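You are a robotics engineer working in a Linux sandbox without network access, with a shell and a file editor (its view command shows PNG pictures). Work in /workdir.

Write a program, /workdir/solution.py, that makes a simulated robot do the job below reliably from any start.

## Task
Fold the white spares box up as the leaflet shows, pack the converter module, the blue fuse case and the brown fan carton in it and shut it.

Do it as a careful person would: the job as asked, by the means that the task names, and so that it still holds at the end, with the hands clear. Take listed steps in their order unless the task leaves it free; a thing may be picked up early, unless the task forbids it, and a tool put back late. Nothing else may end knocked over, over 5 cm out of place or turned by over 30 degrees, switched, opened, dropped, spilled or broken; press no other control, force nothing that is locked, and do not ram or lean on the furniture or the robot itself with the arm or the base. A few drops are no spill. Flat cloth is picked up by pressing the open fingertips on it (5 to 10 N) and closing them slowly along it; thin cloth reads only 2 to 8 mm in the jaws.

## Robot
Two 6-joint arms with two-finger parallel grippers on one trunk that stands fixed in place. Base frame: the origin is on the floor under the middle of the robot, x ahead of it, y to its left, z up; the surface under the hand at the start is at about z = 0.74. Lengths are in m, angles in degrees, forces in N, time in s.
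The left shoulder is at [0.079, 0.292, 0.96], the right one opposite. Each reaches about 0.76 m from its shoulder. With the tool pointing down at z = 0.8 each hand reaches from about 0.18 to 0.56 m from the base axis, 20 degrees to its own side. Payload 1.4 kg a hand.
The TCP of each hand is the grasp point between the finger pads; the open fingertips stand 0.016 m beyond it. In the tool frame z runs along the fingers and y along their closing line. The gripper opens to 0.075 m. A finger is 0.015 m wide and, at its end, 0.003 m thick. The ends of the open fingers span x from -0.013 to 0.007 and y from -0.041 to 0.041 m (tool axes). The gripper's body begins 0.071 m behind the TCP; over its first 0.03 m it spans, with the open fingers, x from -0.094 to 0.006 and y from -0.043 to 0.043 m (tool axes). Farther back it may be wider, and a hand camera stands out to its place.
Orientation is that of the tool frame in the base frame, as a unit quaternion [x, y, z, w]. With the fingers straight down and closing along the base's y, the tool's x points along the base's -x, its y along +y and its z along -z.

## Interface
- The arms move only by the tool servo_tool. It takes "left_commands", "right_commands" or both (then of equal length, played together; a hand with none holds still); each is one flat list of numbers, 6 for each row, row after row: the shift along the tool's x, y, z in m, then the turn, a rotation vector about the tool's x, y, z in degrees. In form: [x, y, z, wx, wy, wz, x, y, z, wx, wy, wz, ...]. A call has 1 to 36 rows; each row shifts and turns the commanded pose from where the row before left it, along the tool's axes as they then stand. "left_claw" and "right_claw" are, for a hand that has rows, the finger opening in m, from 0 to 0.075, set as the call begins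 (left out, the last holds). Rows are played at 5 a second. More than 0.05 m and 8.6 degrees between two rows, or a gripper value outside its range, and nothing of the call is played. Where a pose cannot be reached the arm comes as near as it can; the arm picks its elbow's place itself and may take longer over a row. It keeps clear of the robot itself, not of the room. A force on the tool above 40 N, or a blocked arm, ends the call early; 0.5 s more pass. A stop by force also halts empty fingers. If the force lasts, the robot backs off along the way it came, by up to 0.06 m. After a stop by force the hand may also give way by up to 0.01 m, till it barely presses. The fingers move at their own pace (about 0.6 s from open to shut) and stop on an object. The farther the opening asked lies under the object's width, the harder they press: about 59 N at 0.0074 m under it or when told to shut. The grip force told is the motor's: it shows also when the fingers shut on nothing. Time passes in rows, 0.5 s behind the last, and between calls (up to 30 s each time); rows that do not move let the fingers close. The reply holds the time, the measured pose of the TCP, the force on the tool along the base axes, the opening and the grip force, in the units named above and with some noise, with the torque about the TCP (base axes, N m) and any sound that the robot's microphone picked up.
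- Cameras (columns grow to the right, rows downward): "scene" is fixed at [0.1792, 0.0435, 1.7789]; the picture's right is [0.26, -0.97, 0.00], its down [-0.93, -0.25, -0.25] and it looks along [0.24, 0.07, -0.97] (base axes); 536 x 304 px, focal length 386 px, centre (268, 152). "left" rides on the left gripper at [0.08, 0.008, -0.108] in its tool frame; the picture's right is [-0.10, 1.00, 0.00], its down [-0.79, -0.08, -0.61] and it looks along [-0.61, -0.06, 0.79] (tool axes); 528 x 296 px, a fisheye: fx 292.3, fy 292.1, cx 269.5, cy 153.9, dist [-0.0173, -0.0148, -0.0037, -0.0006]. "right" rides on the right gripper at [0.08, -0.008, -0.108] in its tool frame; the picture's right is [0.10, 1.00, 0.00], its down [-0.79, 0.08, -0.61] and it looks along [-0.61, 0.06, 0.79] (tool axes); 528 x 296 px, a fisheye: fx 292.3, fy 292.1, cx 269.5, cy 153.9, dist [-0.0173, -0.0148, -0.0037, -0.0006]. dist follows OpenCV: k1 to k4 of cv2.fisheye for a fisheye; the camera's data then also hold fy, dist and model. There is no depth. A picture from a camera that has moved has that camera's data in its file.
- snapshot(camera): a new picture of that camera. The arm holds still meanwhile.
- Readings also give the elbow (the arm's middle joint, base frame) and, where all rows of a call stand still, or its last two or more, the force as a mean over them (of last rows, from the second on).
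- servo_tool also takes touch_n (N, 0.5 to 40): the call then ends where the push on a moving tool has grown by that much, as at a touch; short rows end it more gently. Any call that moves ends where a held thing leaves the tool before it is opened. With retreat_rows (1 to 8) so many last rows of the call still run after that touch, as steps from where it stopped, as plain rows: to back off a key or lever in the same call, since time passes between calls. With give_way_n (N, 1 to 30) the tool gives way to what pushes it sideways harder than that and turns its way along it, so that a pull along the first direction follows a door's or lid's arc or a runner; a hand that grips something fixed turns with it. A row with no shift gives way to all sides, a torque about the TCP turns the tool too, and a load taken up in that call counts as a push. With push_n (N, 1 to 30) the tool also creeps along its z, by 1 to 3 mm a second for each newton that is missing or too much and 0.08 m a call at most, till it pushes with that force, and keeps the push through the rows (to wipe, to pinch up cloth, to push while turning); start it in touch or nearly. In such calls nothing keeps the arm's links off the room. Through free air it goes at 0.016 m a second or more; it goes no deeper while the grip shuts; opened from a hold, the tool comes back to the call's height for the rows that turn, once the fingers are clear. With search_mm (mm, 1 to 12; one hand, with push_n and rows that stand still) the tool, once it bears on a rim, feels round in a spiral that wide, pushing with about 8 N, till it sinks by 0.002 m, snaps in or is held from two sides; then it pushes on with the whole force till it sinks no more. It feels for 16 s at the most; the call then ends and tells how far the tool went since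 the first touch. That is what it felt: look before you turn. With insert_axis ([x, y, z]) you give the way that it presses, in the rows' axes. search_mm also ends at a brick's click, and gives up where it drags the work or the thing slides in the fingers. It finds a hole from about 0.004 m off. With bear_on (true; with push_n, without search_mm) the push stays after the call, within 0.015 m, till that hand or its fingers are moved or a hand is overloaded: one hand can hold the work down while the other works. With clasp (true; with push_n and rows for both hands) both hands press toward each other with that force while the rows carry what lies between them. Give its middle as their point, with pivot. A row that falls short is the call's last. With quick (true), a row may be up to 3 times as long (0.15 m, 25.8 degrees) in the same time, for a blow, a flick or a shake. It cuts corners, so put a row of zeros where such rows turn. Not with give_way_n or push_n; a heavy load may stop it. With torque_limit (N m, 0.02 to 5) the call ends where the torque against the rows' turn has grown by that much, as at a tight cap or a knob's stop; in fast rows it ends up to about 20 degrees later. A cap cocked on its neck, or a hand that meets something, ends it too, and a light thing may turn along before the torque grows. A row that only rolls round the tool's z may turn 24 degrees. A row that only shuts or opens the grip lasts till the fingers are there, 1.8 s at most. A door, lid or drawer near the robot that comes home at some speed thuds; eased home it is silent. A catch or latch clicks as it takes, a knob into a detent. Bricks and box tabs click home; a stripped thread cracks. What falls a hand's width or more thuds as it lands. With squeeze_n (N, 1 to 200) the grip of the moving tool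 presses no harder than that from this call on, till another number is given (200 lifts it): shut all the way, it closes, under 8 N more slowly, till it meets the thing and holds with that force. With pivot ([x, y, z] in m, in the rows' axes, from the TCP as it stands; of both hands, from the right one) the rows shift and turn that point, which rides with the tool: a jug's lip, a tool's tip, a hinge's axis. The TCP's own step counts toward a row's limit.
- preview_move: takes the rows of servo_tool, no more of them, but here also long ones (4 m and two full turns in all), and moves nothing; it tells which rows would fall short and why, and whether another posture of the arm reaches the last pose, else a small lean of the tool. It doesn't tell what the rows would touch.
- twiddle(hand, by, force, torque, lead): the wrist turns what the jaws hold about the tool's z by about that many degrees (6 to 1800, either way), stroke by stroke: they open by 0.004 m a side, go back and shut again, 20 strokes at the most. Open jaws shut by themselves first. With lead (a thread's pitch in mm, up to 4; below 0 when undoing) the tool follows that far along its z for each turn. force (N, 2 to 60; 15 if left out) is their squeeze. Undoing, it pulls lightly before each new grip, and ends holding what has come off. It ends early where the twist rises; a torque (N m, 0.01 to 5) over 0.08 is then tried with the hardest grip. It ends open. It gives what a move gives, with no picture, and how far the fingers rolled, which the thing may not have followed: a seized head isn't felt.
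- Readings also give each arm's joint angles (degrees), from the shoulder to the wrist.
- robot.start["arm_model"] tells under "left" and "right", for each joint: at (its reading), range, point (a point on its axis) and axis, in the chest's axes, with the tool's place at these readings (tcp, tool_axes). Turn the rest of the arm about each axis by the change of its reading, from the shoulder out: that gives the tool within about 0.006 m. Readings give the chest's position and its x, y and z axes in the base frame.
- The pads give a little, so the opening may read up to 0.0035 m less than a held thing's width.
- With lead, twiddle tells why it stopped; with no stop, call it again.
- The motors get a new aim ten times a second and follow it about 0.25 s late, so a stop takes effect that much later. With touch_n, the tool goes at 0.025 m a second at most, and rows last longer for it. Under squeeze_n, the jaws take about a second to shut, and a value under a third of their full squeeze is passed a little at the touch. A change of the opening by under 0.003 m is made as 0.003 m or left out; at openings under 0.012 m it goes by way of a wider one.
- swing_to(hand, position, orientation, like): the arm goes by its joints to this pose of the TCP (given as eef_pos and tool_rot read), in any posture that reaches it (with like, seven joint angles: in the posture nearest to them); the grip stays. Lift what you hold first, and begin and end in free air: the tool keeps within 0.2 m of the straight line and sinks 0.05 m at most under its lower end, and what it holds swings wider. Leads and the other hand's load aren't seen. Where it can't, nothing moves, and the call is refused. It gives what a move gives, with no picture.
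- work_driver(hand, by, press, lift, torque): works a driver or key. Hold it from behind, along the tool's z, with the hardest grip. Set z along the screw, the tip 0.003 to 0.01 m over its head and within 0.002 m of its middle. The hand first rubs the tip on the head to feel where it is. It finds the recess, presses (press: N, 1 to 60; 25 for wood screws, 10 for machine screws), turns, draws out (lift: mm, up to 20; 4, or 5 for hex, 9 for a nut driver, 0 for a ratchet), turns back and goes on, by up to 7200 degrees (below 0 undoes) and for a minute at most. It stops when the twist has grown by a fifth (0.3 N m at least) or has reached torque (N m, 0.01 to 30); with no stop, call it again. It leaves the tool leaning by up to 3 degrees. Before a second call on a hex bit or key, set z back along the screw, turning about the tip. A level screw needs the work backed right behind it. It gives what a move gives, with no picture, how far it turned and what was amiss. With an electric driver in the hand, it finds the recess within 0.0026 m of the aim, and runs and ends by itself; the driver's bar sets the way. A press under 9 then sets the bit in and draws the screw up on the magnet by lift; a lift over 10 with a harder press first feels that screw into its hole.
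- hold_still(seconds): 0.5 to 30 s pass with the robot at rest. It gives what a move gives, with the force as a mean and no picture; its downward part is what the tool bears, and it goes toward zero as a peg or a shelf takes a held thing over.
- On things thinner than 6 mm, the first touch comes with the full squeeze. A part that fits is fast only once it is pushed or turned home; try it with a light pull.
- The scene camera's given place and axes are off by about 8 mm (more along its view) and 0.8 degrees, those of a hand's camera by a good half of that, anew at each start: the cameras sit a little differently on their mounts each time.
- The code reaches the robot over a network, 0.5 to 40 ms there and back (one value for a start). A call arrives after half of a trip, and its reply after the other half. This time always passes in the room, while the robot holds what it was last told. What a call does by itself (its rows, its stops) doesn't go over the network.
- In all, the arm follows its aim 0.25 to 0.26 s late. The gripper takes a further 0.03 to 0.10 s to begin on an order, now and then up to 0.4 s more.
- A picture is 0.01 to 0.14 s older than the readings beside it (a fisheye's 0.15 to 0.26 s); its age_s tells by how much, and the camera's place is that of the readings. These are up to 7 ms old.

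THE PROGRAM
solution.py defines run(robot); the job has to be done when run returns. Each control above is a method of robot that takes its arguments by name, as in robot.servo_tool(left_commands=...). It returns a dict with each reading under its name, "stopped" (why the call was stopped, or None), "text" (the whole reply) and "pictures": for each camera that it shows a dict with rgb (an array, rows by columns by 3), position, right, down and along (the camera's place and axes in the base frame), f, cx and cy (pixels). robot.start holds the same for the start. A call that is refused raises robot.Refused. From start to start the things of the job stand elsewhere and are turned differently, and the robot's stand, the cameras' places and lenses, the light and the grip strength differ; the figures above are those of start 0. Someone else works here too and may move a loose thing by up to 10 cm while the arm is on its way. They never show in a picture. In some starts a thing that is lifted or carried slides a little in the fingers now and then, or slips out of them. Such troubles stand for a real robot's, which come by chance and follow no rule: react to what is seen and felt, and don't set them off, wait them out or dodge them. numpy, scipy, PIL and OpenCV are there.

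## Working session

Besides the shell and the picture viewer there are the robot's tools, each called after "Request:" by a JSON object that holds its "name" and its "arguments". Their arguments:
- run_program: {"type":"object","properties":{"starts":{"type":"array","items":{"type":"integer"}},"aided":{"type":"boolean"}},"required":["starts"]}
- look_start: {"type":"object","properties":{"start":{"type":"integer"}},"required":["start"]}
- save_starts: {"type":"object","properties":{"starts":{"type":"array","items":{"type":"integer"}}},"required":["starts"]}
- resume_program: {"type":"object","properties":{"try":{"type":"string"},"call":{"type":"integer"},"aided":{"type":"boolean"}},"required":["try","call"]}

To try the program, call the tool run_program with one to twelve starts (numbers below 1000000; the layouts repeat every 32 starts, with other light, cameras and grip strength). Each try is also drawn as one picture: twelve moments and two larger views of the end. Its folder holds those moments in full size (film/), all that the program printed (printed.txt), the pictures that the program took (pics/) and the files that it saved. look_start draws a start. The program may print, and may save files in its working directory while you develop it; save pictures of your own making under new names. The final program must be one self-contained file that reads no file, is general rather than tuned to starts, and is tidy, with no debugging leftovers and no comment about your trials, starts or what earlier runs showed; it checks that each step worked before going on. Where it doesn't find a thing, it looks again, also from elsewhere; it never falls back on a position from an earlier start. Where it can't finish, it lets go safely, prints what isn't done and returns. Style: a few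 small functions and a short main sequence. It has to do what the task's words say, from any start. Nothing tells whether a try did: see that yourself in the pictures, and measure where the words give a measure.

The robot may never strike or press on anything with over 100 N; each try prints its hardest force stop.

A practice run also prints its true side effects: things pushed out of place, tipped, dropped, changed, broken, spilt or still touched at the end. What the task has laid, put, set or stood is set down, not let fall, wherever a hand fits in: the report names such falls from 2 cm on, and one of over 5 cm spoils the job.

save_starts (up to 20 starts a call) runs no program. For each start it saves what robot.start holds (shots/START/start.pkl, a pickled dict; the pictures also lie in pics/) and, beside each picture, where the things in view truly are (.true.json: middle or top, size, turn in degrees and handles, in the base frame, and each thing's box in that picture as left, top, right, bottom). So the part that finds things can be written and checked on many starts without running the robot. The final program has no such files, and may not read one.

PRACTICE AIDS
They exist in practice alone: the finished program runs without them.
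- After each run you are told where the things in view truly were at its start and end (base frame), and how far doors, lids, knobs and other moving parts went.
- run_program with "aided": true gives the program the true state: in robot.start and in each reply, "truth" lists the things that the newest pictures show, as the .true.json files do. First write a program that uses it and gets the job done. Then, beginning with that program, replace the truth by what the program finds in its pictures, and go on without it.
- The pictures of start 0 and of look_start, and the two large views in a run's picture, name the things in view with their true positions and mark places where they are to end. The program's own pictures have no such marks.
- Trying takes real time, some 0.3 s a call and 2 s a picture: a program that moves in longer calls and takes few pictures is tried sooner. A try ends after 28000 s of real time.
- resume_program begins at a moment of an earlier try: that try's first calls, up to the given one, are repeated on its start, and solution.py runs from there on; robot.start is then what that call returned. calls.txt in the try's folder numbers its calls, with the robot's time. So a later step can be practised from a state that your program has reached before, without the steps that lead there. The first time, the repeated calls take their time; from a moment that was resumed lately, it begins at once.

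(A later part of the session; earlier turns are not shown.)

```bash
cd /workdir; cat src/d_rig.py src/e_move.py src/f_fold.py
```

```text
# ---------------------------------------------------------------- the robot and what it knows

class Rig:
    """Both hands, and the box as it was last seen."""

    def __init__(self, robot):
        self.robot, self.readings = robot, robot.start
        self.left, self.right = self.hands = [Hand(self, name, robot.start) for name in ('left', 'right')]
        self.frame, self.angles = on_table(430, 190), dict.fromkeys(NAMES[1:], 0.0)
        self.parts, self.table = spare_parts(), None

    def call(self, tool, **arguments):
        reply = getattr(self.robot, tool)(**arguments)
        if 'clock' in reply:
            self.readings = reply
        return reply

    def act(self, tool, **arguments):
        """Move or wait; tells whether that ran to its end.

        A stop takes the push off both hands: a hand that holds the box down takes it up again.
        """
        reply = self.call(tool, **arguments)
        if not reply['stopped'] and not any('out of reach' in key for key in reply):
            return True
        held = [(hand, hand.command) for hand in self.hands if hand.holding]
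        for hand in self.hands:
            hand.command, hand.holding, hand.adrift = hand.reading, False, True
        for hand, command in held:
            hand.holding = hand.play([command])
        return False

    def wait(self, seconds):
        return self.act('hold_still', seconds=seconds)

    def scene(self):
        return Picture(self.call('snapshot', camera='scene')['pictures']['scene'])

    def other(self, hand):
        return self.left if hand is self.right else self.right

    def hand_for(self, point):
        """The right hand, or the left for a point that is too far from it; the other makes room."""
        hand = self.right if self.right.distance(point) < max(620, self.left.distance(point) + 50) else self.left
        self.other(hand).park()
        return hand

    def height(self):
        """How high the box stands over the table."""
        return max(45, carried(folded(self.angles), OWNER, RIM)[:, 2].max())

    def see(self, picture, creases=(), tilt=1.0):
        """Find the box in a picture, and the angles of creases (name, least, most) that were just worked."""
        unsure = [k for name, _, _ in creases for k in branch(name)]
        level = on_table(*place_of(self.frame))
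        for reach, swing, step in ((0, 0, 0), (30, 8, 5), (130, 28, 10)):
            frame = search_place(picture, level, self.angles, reach, swing, step) if reach else level
            frame, angles, count, share = fit_box(picture, frame, self.angles, (16, 11, 7, 4, 2.5), unsure, tilt)
            for name, least, most in creases:
                angles[name] = search_angle(picture, frame, angles, name, least, most)
            if creases:
                frame, angles, count, share = fit_box(picture, frame, angles, (4, 2.5), (), tilt)
            if count >= 55 and share >= 0.65:
                self.frame, self.angles = frame, angles
                return True
        return False

    def inspect(self, hand, *creases, at=(0, 20, 0), sideways=False):
        """Find the box and the angles of creases from a place that shows it whole; from others if need be."""
        if not self.other(hand).holding:
            self.other(hand).park()
        views = [(0, 310), (-60, 340), (60, 340), (0, 420)]
        for around, distance in views[1:] + views[:1] if sideways else views:
            if hand.view(apply(self.frame, at), around, distance) and self.see(hand.photo(), creases):
                return self.frame
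        raise Trouble('the box is not to be seen')

    def look(self, hand):
        """Find the box from where a hand is, or else from farther off; the hand keeps its place over the box."""
        stance, inspected = inv(self.frame) @ hand.pose, False
        for _ in range(3):
            if not self.see(hand.photo()) and not inspected:
                inspected = self.inspect(hand) is not None
            elif np.linalg.norm(self.frame[:3] @ stance[:, 3] - hand.pose[:3, 3]) < 30:
                break
            hand.travel(self.frame @ stance)
        return self.frame


def find_blank(rig):
    """Find the flat blank anywhere in the scene picture; the picture is given back."""
    picture = rig.scene()
    frame = search_place(picture, on_table(430, 190), rig.angles, 224, 180, 16)
    frame = search_place(picture, frame, rig.angles, 20, 8, 5)
    picture.blank, _, count, _ = fit_box(picture, frame, rig.angles, (5, 3, 2))
    rig.frame = on_table(*place_of(picture.blank))
    return picture if count >= 130 else None


def align_camera(hand, pictures):
    """Shift the camera's mount so that the fingertips are expected where they show."""
    brightest = np.max([picture.rgb.max(axis=2) for picture in pictures], axis=0)
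    lens = Picture(pictures[0].data, hand.mount)
    ends = []
    for column, row in lens.project(SEEN_TIPS).astype(int) - 32:
        patch = cv2.resize(brightest[row:row + 72, column:column + 64], None, fx=4, fy=4)
        dark, bright = np.percentile(patch, (3, 60))
        count, labels = cv2.connectedComponents((patch < dark + 0.45 * (bright - dark)).astype(np.uint8))
        rows, columns = np.nonzero(labels == 1 + np.bincount(labels[-1], minlength=count + 1)[1:].argmax())
        end = np.array([columns[rows < rows.min() + 8].mean() + 0.5, rows.min()])
        ends.append(end / 4 - 0.5 + (column, row))
    shift = least_squares(lambda v: (lens.project(SEEN_TIPS + v) - ends).ravel(), np.zeros(3)).x
    hand.mount = pose(-shift) @ hand.mount


def calibrate(rig, hand, doubt):
    """Find an arm's joint offsets from pictures of the flat blank, whose place is known to within doubt."""
    def misfit(v):
        box = on_table(*known + v[6:])
        errors = [to_vector(inv(box @ camera @ inv(hand.mount)) @ hand.arm.forward(joints + v[:6]))
                  for joints, camera in views]
        return np.r_[np.ravel(errors * np.array([1, 1, 1, 3, 3, 3])) / 2, v[:6] / 3, v[6:] / doubt]

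    def solve():
        v = least_squares(misfit, np.r_[hand.offsets, 0, 0, 0], loss='soft_l1').x
        hand.offsets, rig.frame = v[:6], on_table(*known + v[6:])

    known, views, pictures = place_of(rig.frame), [], []
    for around, distance in ((0, 360), (60, 270), (-60, 270), (0, 240), (30, 330), (-30, 330), (0, 420)):
        target = rig.frame[:3, 3] - rot(Z, hand.radial(rig.frame[:3, 3])) @ X * 50
        if len(views) < 4 and hand.view(target, around, distance):
            picture = hand.photo()
            if rig.see(picture, tilt=1.5 if views else 5.0):
                pictures.append(picture)
                views.append((hand.joints - hand.offsets, inv(rig.frame) @ picture.camera))
                solve()
    if len(views) < 3:
        raise Trouble(f'the {hand.name} camera does not find the blank')
    hand.white = np.median([picture.white for picture in pictures], axis=0)
    align_camera(hand, pictures)
    solve()
    for picture, (_, camera) in zip(pictures, views):
        picture.camera = rig.frame @ camera
    return pictures


PART_SPOTS = np.array([(380, -90, TABLE), (580, -90, TABLE), (580, -270, TABLE), (360, -280, TABLE)])


def survey(rig):
    """Find the blank, the table's bounds and the parts, and learn how the arms truly stand."""
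    for hand in rig.hands:
        hand.park()
    scene = find_blank(rig) or find_blank(rig)
    pictures = calibrate(rig, rig.left, (15, 15, 1))
    rig.left.park()
    pictures += calibrate(rig, rig.right, (6, 6, 0.6))
    if scene:
        scene.camera = rig.frame @ inv(scene.blank) @ scene.camera
        pictures.append(scene)
    for spot in PART_SPOTS:
        if rig.right.view(spot):
            pictures.append(rig.right.photo())
            for part in rig.parts:
                if part.pose is None:
                    part.find(pictures[-1], spot, 260)
    rig.right.park()
    rig.table = Table(pictures, rig.frame)


# ---------------------------------------------------------------- sliding the box about

STANCES = [(camera, lean) for lean in (0, 20, -20, 35, -32, 45, 55, 62) for camera in (180, 90, -90, -135, 135)]

# Edges to turn the box by: the crease that has to be flat, a point of the edge, the way to push.
TURNING_EDGES = [(name, np.array([sx * x, y, 0]), np.array([sx * way[0], way[1], 0]))
                 for sx, s in ((1, '+'), (-1, '-'))
                 for name, x, y, way in (('inner', 97, -167, -X), ('flap', 88, 305, -X),
                                         ('wing' + s, 143, 230, -X), ('side' + s, 125, -139, Y))]
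MASS_CENTRE, GYRATION = 50 * Y, 140.0   # of the blank


def stroke(hand, start, end, press, stances=STANCES):
    """Press the shut fingers on a point and draw them along to another; tells whether the arm reaches that far."""
    def way(stance):
        camera, lean = stance
        return [tip_at(p, pointing(outward + camera, lean, outward)) for p in np.linspace(start, end, 4)]

    outward = hand.radial((start + end) / 2)
    stance = hand.choose(stances, way)
    if stance is None:
        return False
    first, *rest = way(stance)
    hand.travel(raised(first, 50), gap=0)
    hand.settle(raised(first, 12), within=4)
    hand.go(first, press=press, step=5)
    hand.go(*rest, press=press, step=12)
    lead = np.zeros(3)
    for _ in range(3):
        lag = (end - apply(hand.pose, FINGERTIP)) * (1, 1, 0)
        if 4 < np.linalg.norm(lag) < 45:
            lead += 0.8 * lag
            hand.go(pose(lead) @ rest[-1], press=press, step=12)
    hand.lift(60, gap=0)
    return True


def crowding(rig, places, margin=10):
    """How much the box, at these places (x, y, yaw), would crowd the leaflet, the parts and the table's edge."""
    outline = carried(folded(rig.angles), OWNER, RIM)[::3]
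    parts = [part.pose[:3, 3] for part in rig.parts if part.pose is not None]
    total = 0.0
    for place in places:
        rim = apply(on_table(*place), outline)
        total += 5 * max(0, rim[:, 0].max() + margin - rig.table.far)
        total += 5 * max(0, rig.table.edge + 25 + margin - rim[:, 0].mean())
        total += sum(max(0, 45 + margin - np.linalg.norm(rim - part, axis=1).min()) for part in parts)
    return total


def pushes(rig, frame, turn):
    """The strokes on an edge that begin a turn of the box, each with the pose it leaves; the freest first."""
    found = []
    for name, point, way in TURNING_EDGES:
        lever = np.cross(point - MASS_CENTRE, way)[2]
        after = frame @ turn_about(MASS_CENTRE + np.cross(Z, way) * GYRATION ** 2 / lever, Z, np.clip(turn, -25, 25))
        start, end = apply(frame, point - 20 * way), apply(after, point - 3 * way)
        if lever * turn > 0 and rig.angles[name] < 4 and rig.table.bears(start) and rig.table.bears(end):
            found.append((crowding(rig, [place_of(after)], 35) - abs(lever) / 10, start, end, after))
    return [push[1:] for push in sorted(found, key=lambda push: push[0])]


def plan_turn(rig, here, goal):
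    """The freest spot at which to turn the box on its way to a goal, and by how much."""
    def cost(plan):
        spot, turn = plan
        route = np.array([here, [*spot, here[2]], [*spot, here[2] + turn], [*goal[:2], here[2] + turn]])
        length = np.abs(np.diff(route, axis=0)).sum() + 2000 * (not pushes(rig, on_table(*route[1]), turn))
        return crowding(rig, np.linspace(route[:-1], route[1:], 5).reshape(-1, 3), 30) + length

    least = wrap(goal[2] - here[2])
    spots = [here[:2], *itertools.product(np.arange(max(310, rig.table.edge + 70), 470, 30), (190, 240, 290))]
    return min(itertools.product(spots, (least, least - 360 * np.sign(least))), key=cost)


def turn_box(rig, turn):
    """Push on an edge far from the box's middle, so that it turns; tells whether one was in reach."""
    for start, end, after in pushes(rig, rig.frame, turn):
        if stroke(rig.left, start, end, 3.5, STANCES[:20]):
            rig.frame = after
            return True
    return False


def slide_box(rig, spot):
    """Press a finger on the floor and draw the box to a spot."""
    move = np.r_[spot - rig.frame[:2, 3], 0]
    start = rig.frame[:3, 3] + CARD * Z + X * np.clip(420 - rig.frame[0, 3] - move[0] / 2, -45, 45)
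    if not stroke(rig.left, start, start + move, 5, STANCES[:15]):
        raise Trouble('the box is out of reach')
    rig.frame = pose(move) @ rig.frame


def shift_box(rig, x, y, slack=1.0):
    """Bring the box to a place, its lid to the left; a little short of it or askew if the leaflet is near."""
    places = [np.array([x - back, y, yaw]) for back in (0, 8, 16, 30, 50) for yaw in (0, 5, 9)]
    goal = min(places, key=lambda place: crowding(rig, [place]) + x - place[0] + place[2] / 2)
    for _ in range(24):
        here = place_of(rig.frame)
        if abs(wrap(goal[2] - here[2])) > 4 * slack:
            spot, turn = plan_turn(rig, here, goal)
            if np.hypot(*(here[:2] - spot)) > 25 or not turn_box(rig, turn):
                slide_box(rig, np.array(spot))
        elif abs(goal[0] - here[0]) > 10 * slack or abs(goal[1] - here[1]) > 15 * slack:
            slide_box(rig, goal[:2])
        else:
            return
        rig.inspect(rig.left)
    raise Trouble("the box doesn't slide to where it can be worked")


# ---------------------------------------------------------------- moving the parts

FAR_SPOT = np.array([640, 130, TABLE])


def look_for(rig, part):
    """Find a part from near by; if it isn't where it was, search the table and the box for it."""
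    def found(spot, around, distance, reach):
        hand = rig.hand_for(spot)
        beyond = spot + rot(Z, hand.radial(spot) + around) @ X * 40
        return hand.view(beyond, around, distance) and part.find(hand.photo(), spot, reach)

    last = [] if part.pose is None else [part.pose[:3, 3]]
    for around, spot in itertools.product((0, 50, -50), [*last, *PART_SPOTS, rig.frame[:3, 3], FAR_SPOT]):
        if found(spot, around, 290, 260):
            if np.linalg.norm(part.pose[:3, 3] - spot) < 25 or found(part.pose[:3, 3], around, 270, 50):
                return
    raise Trouble(f'the {part.name} is not to be found')


def free_spot(rig, part, nearest, farthest):
    """A place near a part that is in easy reach, out of the box's way and apart from the other parts."""
    cells, here = grid(Table.XS, Table.YS, TABLE), part.pose[:3, 3]
    reach = rig.right.distance(cells)
    score = 3 * np.minimum(rig.table.inland, 55) - np.linalg.norm(cells - here, axis=2) / 8
    for other in rig.parts:
        if other is not part and other.pose is not None:
            apart = np.linalg.norm(np.linspace(here, cells, 6)[1:] - other.pose[:3, 3], axis=3)
            score += np.minimum(apart.min(axis=0), 85) + np.minimum(apart[-1], 110)
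    score[(reach > farthest) | (reach < nearest) | (cells[..., 0] < 290) | (cells[..., 1] > -120)] = -np.inf
    return cells.reshape(-1, 3)[score.argmax()]


def drag(rig, part, spot):
    """Press a finger on a part and draw it to a spot, or as far that way as the arm can."""
    here = part.pose[:3, 3]
    hand, ahead = rig.hand_for(here), unit(spot - here)
    finger = part.size[2] * Z + ahead * (7 if hand.distance(here) < 600 else -3)
    for end in (spot, (here + spot) / 2, here + 40 * ahead):
        if stroke(hand, here + finger, end + finger, 5):
            part.pose = pose(end - here) @ part.pose
            return
    raise Trouble(f'the {part.name} is out of reach')


def gather_parts(rig):
    """Draw the parts that are in the box's way or too far off to free spots."""
    def astray(part):
        return part.pose[1, 3] > -95 or rig.right.distance(part.pose[:3, 3]) > 535

    for part in rig.parts:
        if part.pose is None:
            look_for(rig, part)
    for _ in range(9):
        strays = [part for part in rig.parts if astray(part)]
        if not strays:
            return rig.right.park()
        part = min(strays, key=lambda p: p.pose[0, 3] + 2 * p.pose[1, 3])
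        look_for(rig, part)
        if astray(part):
            drag(rig, part, free_spot(rig, part, 320, 505))
            look_for(rig, part)
    raise Trouble("the parts can't be cleared out of the box's way")


def make_room(rig):
    rig.inspect(rig.left)
    shift_box(rig, max(380, rig.table.edge + 45), 250)
    gather_parts(rig)
    rig.inspect(rig.left)


# ---------------------------------------------------------------- sides, wings and flap

# Where each crease is worked: a point on it, the bearings of its panel and of the camera, the panel's length.
CREASES = {'side+': ((101.5, 0), 0, 90, 53.5), 'side-': ((-101.5, 0), 180, 90, 53.5),
           'wing+': ((97, 225), 0, 90, 45), 'wing-': ((-97, 225), 180, 90, 45),
           'flap': ((0, 287.5), 90, 180, 46.7)}


def section(hand, origin, outward, camera, way, leans=(0, 10, -10), finger='inner'):
    """The section across a crease in which the hand gets through some way points most easily."""
    cuts = [Section(hand, origin, outward, camera + turn, lean, finger) for turn in (0, 180) for lean in leans]
    cut = hand.choose(cuts, lambda c: [c.pose(*point) for point in way])
    if cut is None:
        raise Trouble(f'the {hand.name} hand does not reach the crease')
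    return cut


def straddle(cut, inward, height, tilt=0):
    """Bring the open fingers down on both sides of a panel whose edge stands that high."""
    cut.settle((inward, height + 13, OPEN, tilt), gap=OPEN)
    if height > 8:
        cut.follow((inward, 10, OPEN, tilt), step=16)


def ratchet(cut, length, angle, squeeze, seconds):
    """Raise a panel a little: hold its crease down with one finger, catch its edge with the other, and tilt."""
    edge = length * cos(angle) + 1.5 * sin(angle)
    inward, tilt = min(68 - edge, 22), -4.5 if angle < 6 else 0
    gap = inward + edge - 1
    straddle(cut, inward, length * sin(angle), tilt)
    cut.go((inward, 3, OPEN, tilt, 3), step=5)
    cut.go((inward - 2, 3, gap, tilt, 3), gap=gap, still=1)
    cut.go((inward + 2, 3, gap, tilt, 22))
    cut.go((inward + 2, 3, gap - 3, tilt, 22), gap=0, squeeze=squeeze, still=4)
    gap = max(cut.hand.gap, 17)
    cut.go((inward - 6, 3, gap - 6, 18, 22), (inward - 12, 3, gap - 14, 36, 22), turn=5, still=2)
    if cut.hand.gap > 2:
        cut.hand.rig.wait(seconds)
    gap = min(cut.hand.gap + 10, OPEN)
    cut.go((inward - 12, 3, gap, 36, 9), gap=gap, still=1)
    cut.go((inward - 12, 3, OPEN, 25, 5), gap=OPEN, still=1)
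    cut.go((inward - 12, 3, OPEN, 0, 2), (inward - 10, 60, OPEN, 0))


def overfold(cut, length, angle, flat):
    """Close the fingers on a half raised panel till it lies far over, so that it springs back to about upright."""
    inward = min(52 if flat else 46, 70 - length * cos(angle) - 1.5 * sin(angle))
    press = 15 if flat else 22
    closing = [(inward + 8, 5), (inward + 6, 17), (inward + 2, 28), (40, 28), (34, 28), (29, 27)]
    closing += [(27, 18), (26, 12)] if flat else [(25.5, 26)]
    straddle(cut, inward, length * sin(angle))
    cut.go((inward + 3, 3, OPEN, 0, 3), step=5)
    cut.go((inward + 5, 3, OPEN, 3, press))
    for gap, tilt in closing:
        cut.go((inward + 5, 3, gap, tilt, press), gap=gap, squeeze=200 if gap > 28 else 12, still=1)
    cut.hand.rig.wait(30)
    for gap, tilt in [(29, 25)] * flat + [(36, 28), (50, 28), (62, 19), (OPEN, 5)]:
        cut.go((inward, 3, gap, tilt, 0.6 * press), gap=gap)
    cut.go((inward, 3, OPEN, 0), (inward, 70, OPEN, 0))


def fold_up(rig, name, least, x, y):
    """With the box at a place, fold a side, a wing or the flap until it stays at that angle or more."""
    origin, outward, camera, length = CREASES[name]
    above, slack = (25, 85, OPEN, 0), 1.0
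    for _ in range(14):
        angle = rig.angles[name]
        if angle >= least:
            return
        shift_box(rig, x, y, slack)
        cut = section(rig.left, origin, outward, camera, [above, (18, 3, OPEN, -5), (6, 3, 45, 36), (50, 3, 30, 28)])
        cut.hover(*above)
        if angle < 50:
            ratchet(cut, length, angle, 10 if 6 <= angle <= 30 else 15, 20)
        else:
            overfold(cut, length, angle, least > 85)
        cut.review((30, 120, OPEN, 0), (name, max(0, angle - 15), min(angle + 50, 110)))
        slack = 1.8
    raise Trouble(f"the box's {name} doesn't stay up")


def fold_sides(rig):
    fold_up(rig, 'side+', 80, max(380, rig.table.edge + 45), 250)
    fold_up(rig, 'side-', 80, max(420, rig.table.edge + 115), 250)


def crease_lid(rig):
    fold_up(rig, 'wing+', 90, max(385, rig.table.edge + 45), 50)
    fold_up(rig, 'wing-', 90, max(415, rig.table.edge + 90), 50)
    fold_up(rig, 'flap', 78, max(415, rig.table.edge + 90), 50)


# ---------------------------------------------------------------- the ears

def fold_ear(rig, sx, sy):
    """Pinch an ear and twist it far inward, so that it springs back to lie across the box."""
    def at(angle, up=33, out=0):
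        along = np.array([-sx * sin(angle), sy * cos(angle), 0])
        normal = np.array([sx * cos(angle), sy * sin(angle), 0])
        side = pose([101.5 * sx, 0, CARD / 2], rot(sx * Y, 6 * min(1, angle / 69)))
        point = np.array([0, 78.2 * sy, up]) + 44 * along + out * normal
        return rig.frame @ side @ tip_at(point, pointing(bearing(sx * along)))

    hand, name = rig.left, ('front' if sy < 0 else 'back') + ' ear' + ('+' if sx > 0 else '-')
    for _ in range(4):
        start = rig.angles[name]
        if start >= 78:
            return
        aside = 12 * cos(start)
        hand.travel(at(start, 85, aside), 55)
        rig.look(hand)
        hand.settle(at(start, out=aside), step=15)
        hand.go(at(start), gap=0, still=4)
        hand.go(*map(at, np.linspace(start, 142, 25)[1:]))
        rig.wait(30)
        hand.go(*map(at, (127, 112, 95, 88)))
        hand.go(at(88), gap=30, still=2)
        hand.go(at(88, 95), still=2)
        if not rig.see(hand.photo(), [(name, 0, 100)]):
            rig.inspect(hand, (name, 0, 100))
    raise Trouble(f"the box's {name} doesn't stay in")


def hold_down(rig, spot, lean, toward, camera, press):
    """Hold the box with the right hand; the bearings count from the way out from its shoulder."""
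    outward = rig.right.radial(apply(rig.frame, [*spot, 0])) - place_of(rig.frame)[2]
    rig.right.press_on(tip_at([*spot, CARD], pointing(outward + camera, lean, outward + toward)), press)


def fold_ears(rig):
    shift_box(rig, max(400, rig.table.edge + 80), 270)
    rig.left.park()
    hold_down(rig, (0, -172), 30, 0, 90, 10)
    for corner in ((1, 1), (1, -1), (-1, 1)):
        fold_ear(rig, *corner)
    rig.right.lift(80)
    hold_down(rig, (55, -175), 42, 40, 220, 10)
    fold_ear(rig, -1, -1)
    rig.right.lift(80)
    rig.right.park()
    rig.inspect(rig.left)
```

```bash
cd /workdir; cat src/g_front.py src/h_pack.py src/z_main.py dev/wrap.py
```

```text
# ---------------------------------------------------------------- the front wall and its roll

WEDGE = -58   # the tilt of the tool that gets one finger under a low panel


def on_roll(front, top=0, inner=0, along=34):
    """(inward, up) from the front crease to a point on the inner wall's outer face, for these crease angles."""
    angles, lengths = np.cumsum([front, top, inner, -90]), np.array([53, 6.8, along, 2])
    return -lengths @ cos(angles), CARD / 2 + lengths @ sin(angles)


def span(outer, inner):
    """The way point that has the outer and the inner fingertip at two places."""
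    across = np.subtract(inner, outer)
    return *outer, np.hypot(*across), -bearing(across)


def lift_inner_edge(rig):
    """Crease the inner wall a little, so that a finger gets under its edge."""
    cut = Section(rig.left, (-10, -134.5), -90, 180, 20)
    for _ in range(3):
        cut.hover(25, 90, OPEN, 0)
        ratchet(cut, 58.8, 0, 13, 1)
        cut.review((25, 110, OPEN, 0), ('inner', 0, 30))
        if rig.angles['inner'] >= 5:
            return
    raise Trouble("the inner wall's edge doesn't come off the table")


def hold_floor(rig):
    rig.left.press_on(tip_at([-10, 35, CARD], pointing(180, 15, -90)), 22)


def wedge_under(cut):
    """Slide the outer finger under the inner wall's raised edge."""
    cut.hover(-128, 70, OPEN, WEDGE)
    cut.settle((-128, 12, OPEN, WEDGE))
    cut.follow((-120, 4, OPEN, WEDGE), (-102, 3, OPEN, WEDGE), step=5)


def crease_front(rig, cut):
    """Lift the whole front panel, so that its wall stays a little off the table."""
    hold_floor(rig)
    wedge_under(cut)
    cut.follow((-96, 12, OPEN, WEDGE), *[(*on_roll(angle, along=32), OPEN, WEDGE) for angle in (20, 40, 60)], step=12)
    rig.wait(10)
    cut.go((*on_roll(35, along=32), OPEN, WEDGE), (-135, 50, OPEN, WEDGE), (-200, 70, OPEN, WEDGE))
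    rig.angles.update(front=26.0, top=7.0, inner=7.0)


def crease_top(rig, cut):
    """With the front wall held flat, turn the rest far over; unless that crease is the softer, the roll jams."""
    rig.left.press_on(tip_at([-20, -117, CARD], pointing(180, 36, -90)), 22)
    rig.angles.update(front=0.0)
    wedge_under(cut)
    cut.follow((-92, 9, OPEN, WEDGE), (*on_roll(0, 20, 12, 24), 60, WEDGE),
               *[(*on_roll(0, angle, 12, 24), 36, WEDGE) for angle in (40, 60, 80, 95, 108)], again=1)
    rig.wait(30)
    cut.go((*on_roll(0, 80, 12, 24), 36, WEDGE), (*on_roll(0, 50, 12, 24), 36, WEDGE))
    cut.go((-85, 18, 60, WEDGE), (-130, 25, 60, WEDGE), (-200, 70, 60, WEDGE), gap=60)
    rig.left.lift(70)
    rig.angles.update(front=22.0, top=62.0, inner=8.0)


def roll_over(cut):
    """Push the front wall up with the outer finger, then bring the inner wall down with the other."""
    def on_wall(angle):
        return -42 * cos(angle) - 2 * sin(angle), CARD / 2 + 42 * sin(angle) - 2 * cos(angle), OPEN, WEDGE

    cut.hover(-100, 70, OPEN, WEDGE)
    cut.settle((-80, 12, OPEN, WEDGE))
    cut.follow((-60, 6, OPEN, WEDGE), (-45, 7, OPEN, WEDGE), *map(on_wall, (25, 45, 65, 84)), step=10)
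    cut.follow(span((-6, 40), (21, 80)), span((-7, 36), (21, 66)), span((-8, 32), (21, 57)),
               span((-10, 26), (22, 50)), again=1)
    cut.hand.rig.wait(10)
    cut.follow(span((-11, 22), (22, 42)), span((-10, 20), (22, 36)), span((-6, 18), (20, 30)),
               span((-4, 16), (16, 25)), again=1)


def pinch_home(cut):
    """Pinch the two walls together low down and press them, so that the tabs go into their slots."""
    cut.go((-3, 12, 34, -10), gap=34)
    cut.follow((-3, 8, 34, 0), again=1)
    for gap in (28, 22, 17, 13):
        cut.go((-3, 8, gap, 0), gap=gap, still=2)
    cut.go((-3, 8, 9, 0), gap=0, squeeze=28, still=5)
    pinched = cut.hand.pose
    for press in (10, 17, 22):
        cut.hand.go(pinched, press=press, still=3)
    cut.hand.rig.wait(20)
    cut.hand.go(pinched, gap=36, still=3)
    cut.go((-12, 12, 36, 0), (-12, 100, 36, 0))


def press_roll(rig):
    """Press the top of the rolled wall with both open fingers."""
    rig.left.press_on(tip_at([0, -75, 57], pointing(90, 22)), 20, OPEN)
    rig.wait(15)
    rig.left.lift(70, still=2)


def front_stands(rig):
    """Whether the front wall has stayed up: no card shows over the table just outside it."""
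    rig.inspect(rig.left, at=(0, -90, 0))
    picture = rig.left.photo()
    pixels = picture.project(apply(rig.frame, grid(np.arange(-80, 81, 4), [-95, -100, -105], 20)))
    kinds = map_coordinates(picture.kinds(1.0), [pixels[..., 1], pixels[..., 0]], order=0)
    return kinds[picture.shows(pixels)].sum() < 0


def fold_front(rig):
    shift_box(rig, max(400, rig.table.edge + 80), 176)
    lift_inner_edge(rig)
    cut = Section(rig.right, (-10, -81.5), -90, 180, 20, 'outer')
    crease_front(rig, cut)
    crease_top(rig, cut)
    for _ in range(3):
        hold_floor(rig)
        roll_over(cut)
        pinch_home(cut)
        loose = dict(rig.angles, front=52.0, top=55.0, inner=70.0)
        rig.angles.update({name: 89.0 for name in NAMES[1:] if name.startswith(('front', 'top', 'inner', 'side', 'back '))})
        rig.right.park()
        rig.left.lift(90)
        press_roll(rig)
        if front_stands(rig):
            return
        rig.angles = loose
    raise Trouble("the front wall's tabs don't catch")


# ---------------------------------------------------------------- packing

SLOTS = [((42, 32), 180), ((-42, 32), 180), ((0, -28), 270)]   # each part's place, and the camera's bearing there
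OVER_WALL = 76   # how far a part is lifted to clear the walls


def side_grip(camera, lean):
    """The tool's pose, from the middle of a part's underside, that grips it across the camera's bearing."""
    return tip_at([0, 0, 6], pointing(camera, lean), (6.5 * np.sign(lean), 0, TIP))


def holds(hand, part):
    return hand.laden and hand.gap < part.size[1] + 5


def pick_up(rig, part, leans):
    """Grip a part with one of these leans of the tool and lift it a little; gives the lean."""
    hand = rig.right
    options = list(itertools.product(range(0, 360, part.symmetry), leans))
    for _ in range(6):
        look_for(rig, part)
        seen = part.pose
        option = hand.choose(options, lambda o: [raised(seen @ side_grip(*o), z) for z in (0, 75)])
        if not option:
            drag(rig, part, free_spot(rig, part, 390, 450))
            continue
        hand.travel(raised(seen @ side_grip(*option), 75), OPEN, over=100)
        if part.find(hand.photo(), seen[:3, 3], 20) and np.abs(to_vector(inv(seen) @ part.pose)).max() < 15:
            grip = part.pose @ side_grip(*option)
            hand.settle(raised(grip, 22), gap=part.size[1] + 20)
            hand.go(grip, step=8)
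            hand.go(grip, gap=0, squeeze=25, still=6)
            hand.go(raised(grip, 30), step=12)
            if holds(hand, part):
                return option[1]
            hand.lift(50, gap=OPEN)
    raise Trouble(f"the {part.name} can't be picked up")


def put_in(rig, part, grip):
    """Carry a part over the front wall and set it down; tells whether it stayed in the fingers all the way."""
    hand = rig.right
    hand.travel(raised(rig.frame @ grip, OVER_WALL), over=OVER_WALL + 22)
    if holds(hand, part):
        down = rig.look(hand) @ grip
        hand.settle(raised(down, OVER_WALL - 10))
        hand.settle(raised(down, 14), step=15)
        hand.go(down, press=2, step=5, still=1)
    held = holds(hand, part)
    hand.go(hand.pose, gap=hand.gap + 11, still=3)
    hand.lift(90 if held else 20, still=2)
    return held


def pack(rig, part, slot, camera):
    """Put a part in its place in the box."""
    def grip(lean):
        return pose([*slot, CARD]) @ side_grip(camera, lean)

    hand = rig.right
    for _ in range(4):
        leans = [lean for lean in (24, 14, 0, 29) if hand.ease([raised(rig.frame @ grip(lean), z) for z in (0, 90)]) > 1]
        held = put_in(rig, part, grip(pick_up(rig, part, leans)))
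        if held:
            part.pose = rig.frame @ pose([*slot, 0])
            look_for(rig, part)
            if np.abs((inv(rig.look(hand)) @ part.pose)[:2, 3] - slot).max() < 9:
                return
    raise Trouble(f"the {part.name} doesn't get to its place in the box")


def pack_parts(rig):
    for part, (slot, camera) in zip(rig.parts, SLOTS):
        pack(rig, part, slot, camera)


# ---------------------------------------------------------------- the lid

def raise_lid(rig):
    """Pinch the flap and swing the lid upright, while the other hand holds the floor down."""
    def at(angle, gap=3):
        tilt = 0.44 * angle
        return (-204 * cos(angle) + 20 * sin(tilt) + gap / 2 * cos(tilt),
                CARD / 2 + 204 * sin(angle) + 20 * cos(tilt) - gap / 2 * sin(tilt), gap, tilt)

    hold_down(rig, (0, -10), 20, 0, 90, 15)
    cut = section(rig.left, (0, 81.5), 90, 180, [at(angle) for angle in (0, 30, 60, 90)], (25, 35, 15))
    inward, up, *_ = at(0, 40)
    cut.hover(inward, 110, 40, 0)
    cut.settle(at(0, 40), step=15)
    cut.go(at(0), gap=0, still=3)
    cut.go(*map(at, np.linspace(0, 90, 13)[1:]), step=15)
    rig.wait(25)
    cut.go(*map(at, (80, 71, 62)), step=15)
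    cut.go(at(62, 50), gap=50, still=1)
    inward, up, *_ = at(62, 50)
    cut.go((inward + 25, up + 65, 50, 15))
    rig.angles.update(back=30.0, lid=18.0, flap=55.0)
    rig.left.park()
    rig.right.lift(110)
    look_at_lid(rig, rig.right)


def look_at_lid(rig, hand):
    rig.inspect(hand, ('back', 0, 95), ('lid', 0, 95), ('flap', 20, 100), at=(0, 60, 50))


def shut_lid(rig):
    """The left hand pushes the lid over from behind; the right one keeps the box from sliding and tucks the flap in."""
    pusher = Section(rig.left, (0, 0), -90, 180, 25, 'outer')
    tucker = Section(rig.right, (0, 0), -90, 180, 20)
    pusher.hover(120, 270, OPEN, 10)
    pusher.go((290, 260, OPEN, 30), (290, 170, OPEN, 45))
    tucker.hover(-120, 110, 3, -45)
    tucker.go((-95, 35, 3, -45), gap=0)
    tucker.settle((-88, 35, 3, -45))
    tucker.go((-85, 35, 3, -45))
    pusher.go((235, 115, OPEN, 45))
    pusher.follow(*[(y, z, OPEN, 45) for y, z in ((150, 110), (100, 110), (62, 100), (45, 88), (36, 80))], step=20)
    rig.wait(10)
    tucker.go((-130, 45, 3, -40), (-135, 88, 3, -14))
    if rig.angles['flap'] < 57:
        pusher.follow((34, 77, OPEN, 45), again=2)
        tucker.follow(*[(y, z, 3, -14) for y, z in ((-110, 90), (-95, 82), (-80, 71), (-68, 63), (-56, 63))], again=1)
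        rig.wait(20)
        tucker.follow((-80, 72, 3, -14), (-110, 90, 3, -25))
    tucker.follow((-105, 108, 3, -30))
    pusher.follow((34, 75, OPEN, 45), again=3)
    tucker.follow(*[(y, z, 3, -30) for y, z in ((-82, 93), (-70, 87), (-61, 83), (-63, 72), (-65, 61))], again=1)
    pusher.follow((34, 66, OPEN, 45), again=2)
    tucker.go((-90, 70, 3, -30), (-130, 100, 3, -20))
    pusher.follow((34, 60, OPEN, 45), (34, 55, OPEN, 45), again=2)
    rig.wait(30)
    pusher.go((50, 80, OPEN, 45), (80, 150, OPEN, 45))
    rig.angles.update(back=88.0, lid=90.0, flap=88.0)
    rig.left.park()
    look_at_lid(rig, rig.right)


# ---------------------------------------------------------------- the job

def let_go(rig):
    """Set down what a hand carries, open the fingers and draw both hands back."""
    for hand in rig.hands:
        with contextlib.suppress(Trouble, rig.robot.Refused):
            if hand.laden and hand is rig.right:
                lower = apply(hand.pose, FINGERTIP)[2] - TABLE - 6
                hand.go(raised(hand.pose, -lower), press=2, step=8)
            hand.go(hand.pose, gap=min(hand.gap + 15, OPEN), still=3)
            hand.lift(60)
            hand.park()


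STEPS = [('finding the box and the parts', survey),
         ('making room', make_room),
         ('raising the sides', fold_sides),
         ('folding the ears in', fold_ears),
         ('rolling the front wall over', fold_front),
         ("creasing the lid's wings and flap", crease_lid),
         ('raising the lid', raise_lid),
         ('packing the parts', pack_parts),
         ('shutting the lid', shut_lid)]


def run(robot):
    rig = Rig(robot)
    for done, (_, step) in enumerate(STEPS):
        try:
            step(rig)
        except (Trouble, robot.Refused) as trouble:
            let_go(rig)
            print(f"Stopped: {trouble}. Not done: {', '.join(what for what, _ in STEPS[done:])}.")
            return
    for hand in rig.hands:
        hand.park()
    print('The box is folded, packed and shut.')
exec(open('/workdir/dev/lib.py').read())
import traceback
OUT=open('out.txt','w',buffering=1); _print=print
def print(*a): _print(*a,file=OUT)
TRUTH={}; LOG=[]; PICS=[]; N=[0]; FRESH=set(); T0=time.time(); VERB=[0]; CHEAT=[0]
def note(r):
    if r.get('truth') is not None: FRESH.clear()
    for t in r.get('truth') or []:
        k=SHORT.get(t['name'],t['name']); TRUTH[k]=t; FRESH.add(k)
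def tang(keys=None,fresh=True): return ' '.join('%s %.0f'%(k,t['now']) for k,t in TRUTH.items() if 'now' in t and (k in keys.split() if keys else abs(t['now'])>1.5) and (k in FRESH or not fresh))
_call=Rig.call
def call(self,tool,**kw):
    r=_call(self,tool,**kw); N[0]+=1; note(r)
    st=r.get('stopped') or ' '.join(k+str(v)[:150] for k,v in r.items() if 'out of reach' in k)
    if st: print(N[0],'STOP',st.split(';')[0][:200],[f.name+':%d'%f.lineno for f in traceback.extract_stack()[-5:-2]])
    LOG.append(dict(n=N[0],tool=tool,kw={k:v for k,v in kw.items() if 'commands' not in k},r={k:v for k,v in r.items() if k not in('pictures','text','truth')},poses=[h.pose for h in self.hands],cmds=[h.command for h in self.hands],
        ang={k:t['now'] for k,t in TRUTH.items() if 'now' in t and k in FRESH},box=TRUTH.get('box'),frame=self.frame,by=[f.name for f in traceback.extract_stack()[-7:-1]]))
    if tool=='snapshot':
        c=kw['camera']; h={h.name:h for h in self.hands}.get(c)
        PICS.append(dict(n=N[0],cam=c,data=r['pictures'][c],camera=None if h is None else h.pose@h.mount,pose=None if h is None else h.pose,gap=h and h.gap,white=h and h.white,truth={k:TRUTH[k] for k in FRESH},frame=self.frame,angles=dict(self.angles)))
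    return r
Rig.call=call
_fit=fit_box; FITS=[]
def fit_box(*a,**k):
    r=_fit(*a,**k); FITS.append(r); return r
_see=Rig.see
def see(self,picture,creases=(),**k):
    FITS.clear(); ok=_see(self,picture,creases,**k); PICS[-1].update(ok=ok,creases=creases,fit=FITS[-1]); e=''; bad=not ok or len(FITS)>(2 if creases else 1)
    if 'box' in FRESH:
        d=to_vector(inv(tframe(TRUTH['box']))@self.frame); e='e'+str(np.round(d[[0,1,2,5]]).astype(int))
        w=['%s %.0f/%.0f'%(ABB[n],a,TRUTH[ABB[n]]['now']) for n,a in self.angles.items() if ABB[n] in FRESH and (abs(a-TRUTH[ABB[n]]['now'])>9 or n in [c[0] for c in creases])]
        e+=' '+' '.join(w)
    else: e=' '.join('%s %.0f'%(ABB[c[0]],self.angles[c[0]]) for c in creases)
    if CHEAT[0] and ok:
        for n,a in list(self.angles.items()):
            if ABB[n] in FRESH and a!=0 and n not in('front','top','inner') and abs(a-TRUTH[ABB[n]]['now'])>7: self.angles[n]=TRUTH[ABB[n]]['now']; e+=' CHEAT '+ABB[n]; bad=True
    if bad or creases or VERB[0]: print(N[0],PICS[-1]['cam'][0],'see' if ok else 'MISS',[(f[2],round(float(f[3]),2)) for f in FITS[-(9 if bad else 1):]],np.round(place_of(self.frame)).astype(int),e)
    return ok
Rig.see=see
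def save(rig,tag):
    robot=rig.robot; rig.robot=None; rd=rig.readings; rig.readings=None
    st=dict(rig={k:v for k,v in rig.__dict__.items() if k not in('left','right','hands','parts','table')},table=rig.table and rig.table.__dict__,parts=[p.pose for p in rig.parts],hands=[{k:v for k,v in h.__dict__.items() if k not in('rig','arm')} for h in rig.hands],arms=[h.arm.__dict__ for h in rig.hands],n=N[0],truth=TRUTH)
    pickle.dump(st,open('state_%d.pkl'%N[0],'wb')); rig.robot=robot; rig.readings=rd
    print('##',N[0],tag,'t=%.0f real %.0f'%(rd['clock'],time.time()-T0),tang(fresh=False))
def restore(robot,run,n):
    st=pickle.load(open(glob.glob('/workdir/runs/%s*/state_%d.pkl'%(run,n))[0],'rb')); rig=Rig.__new__(Rig); rig.__dict__.update(st['rig']); rig.robot=robot; rig.hands=[]
    rig.table=Table.__new__(Table); rig.table.__dict__.update(st['table']); rig.parts=spare_parts()
    for p,T in zip(rig.parts,st['parts']): p.pose=T
    for d,a in zip(st['hands'],st['arms']):
        h=Hand.__new__(Hand); h.__dict__.update(d); h.rig=rig; h.arm=Arm.__new__(Arm); h.arm.__dict__.update(a); rig.hands.append(h)
    rig.left,rig.right=rig.hands; N[0]=n; TRUTH.update(st['truth']); rig.readings=robot.start; note(robot.start)
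    if 'clock' not in robot.start: rig.readings=[l['r'] for l in pickle.load(open(glob.glob('/workdir/runs/%s*/log.pkl'%run)[0],'rb'))['log'] if l['n']<=n and 'clock' in l['r']][-1]
    return rig
def dump():
    for p in PICS:
        p['data']=dict(p['data']); p['data']['rgb']=cv2.imencode('.png',p['data']['rgb'])[1]
    pickle.dump(dict(log=LOG,pics=PICS),open('log.pkl','wb'))
def parts(rig):
    o=[]
    for p in rig.parts:
        t=TRUTH.get(p.name); o.append('%s %s/%s'%(p.name.split()[0],None if p.pose is None else np.round(place_of(p.pose)),t and np.round([t['centre'][0]*1000,t['centre'][1]*1000,t['yaw']])))
    print(*o)
_drag=drag
def drag(rig,part,spot): print(N[0],'drag',part.name,np.round(part.pose[:2,3]),spot[:2]); _drag(rig,part,spot)
_slide=slide_box
def slide_box(rig,spot): print(N[0],'slide',np.round(place_of(rig.frame)),np.round(spot)); _slide(rig,spot)
_turn=turn_box
def turn_box(rig,d): a=place_of(rig.frame); r=_turn(rig,d); print(N[0],'turn',np.round(a),round(d),r,np.round(place_of(rig.frame))); return r

def steps(rig,first=0,last=99):
    for what,step in STEPS[first:last]:
        step(rig); save(rig,step.__name__)
        if step.__name__ in('survey','make_room','pack_parts'): parts(rig)
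        if step.__name__=='survey': print('table',rig.table.edge,rig.table.far)
def run(robot):
    try: main(robot)
    except Trouble as t: print('TROUBLE',t)
    except Exception: print(traceback.format_exc())
    finally: dump()
```

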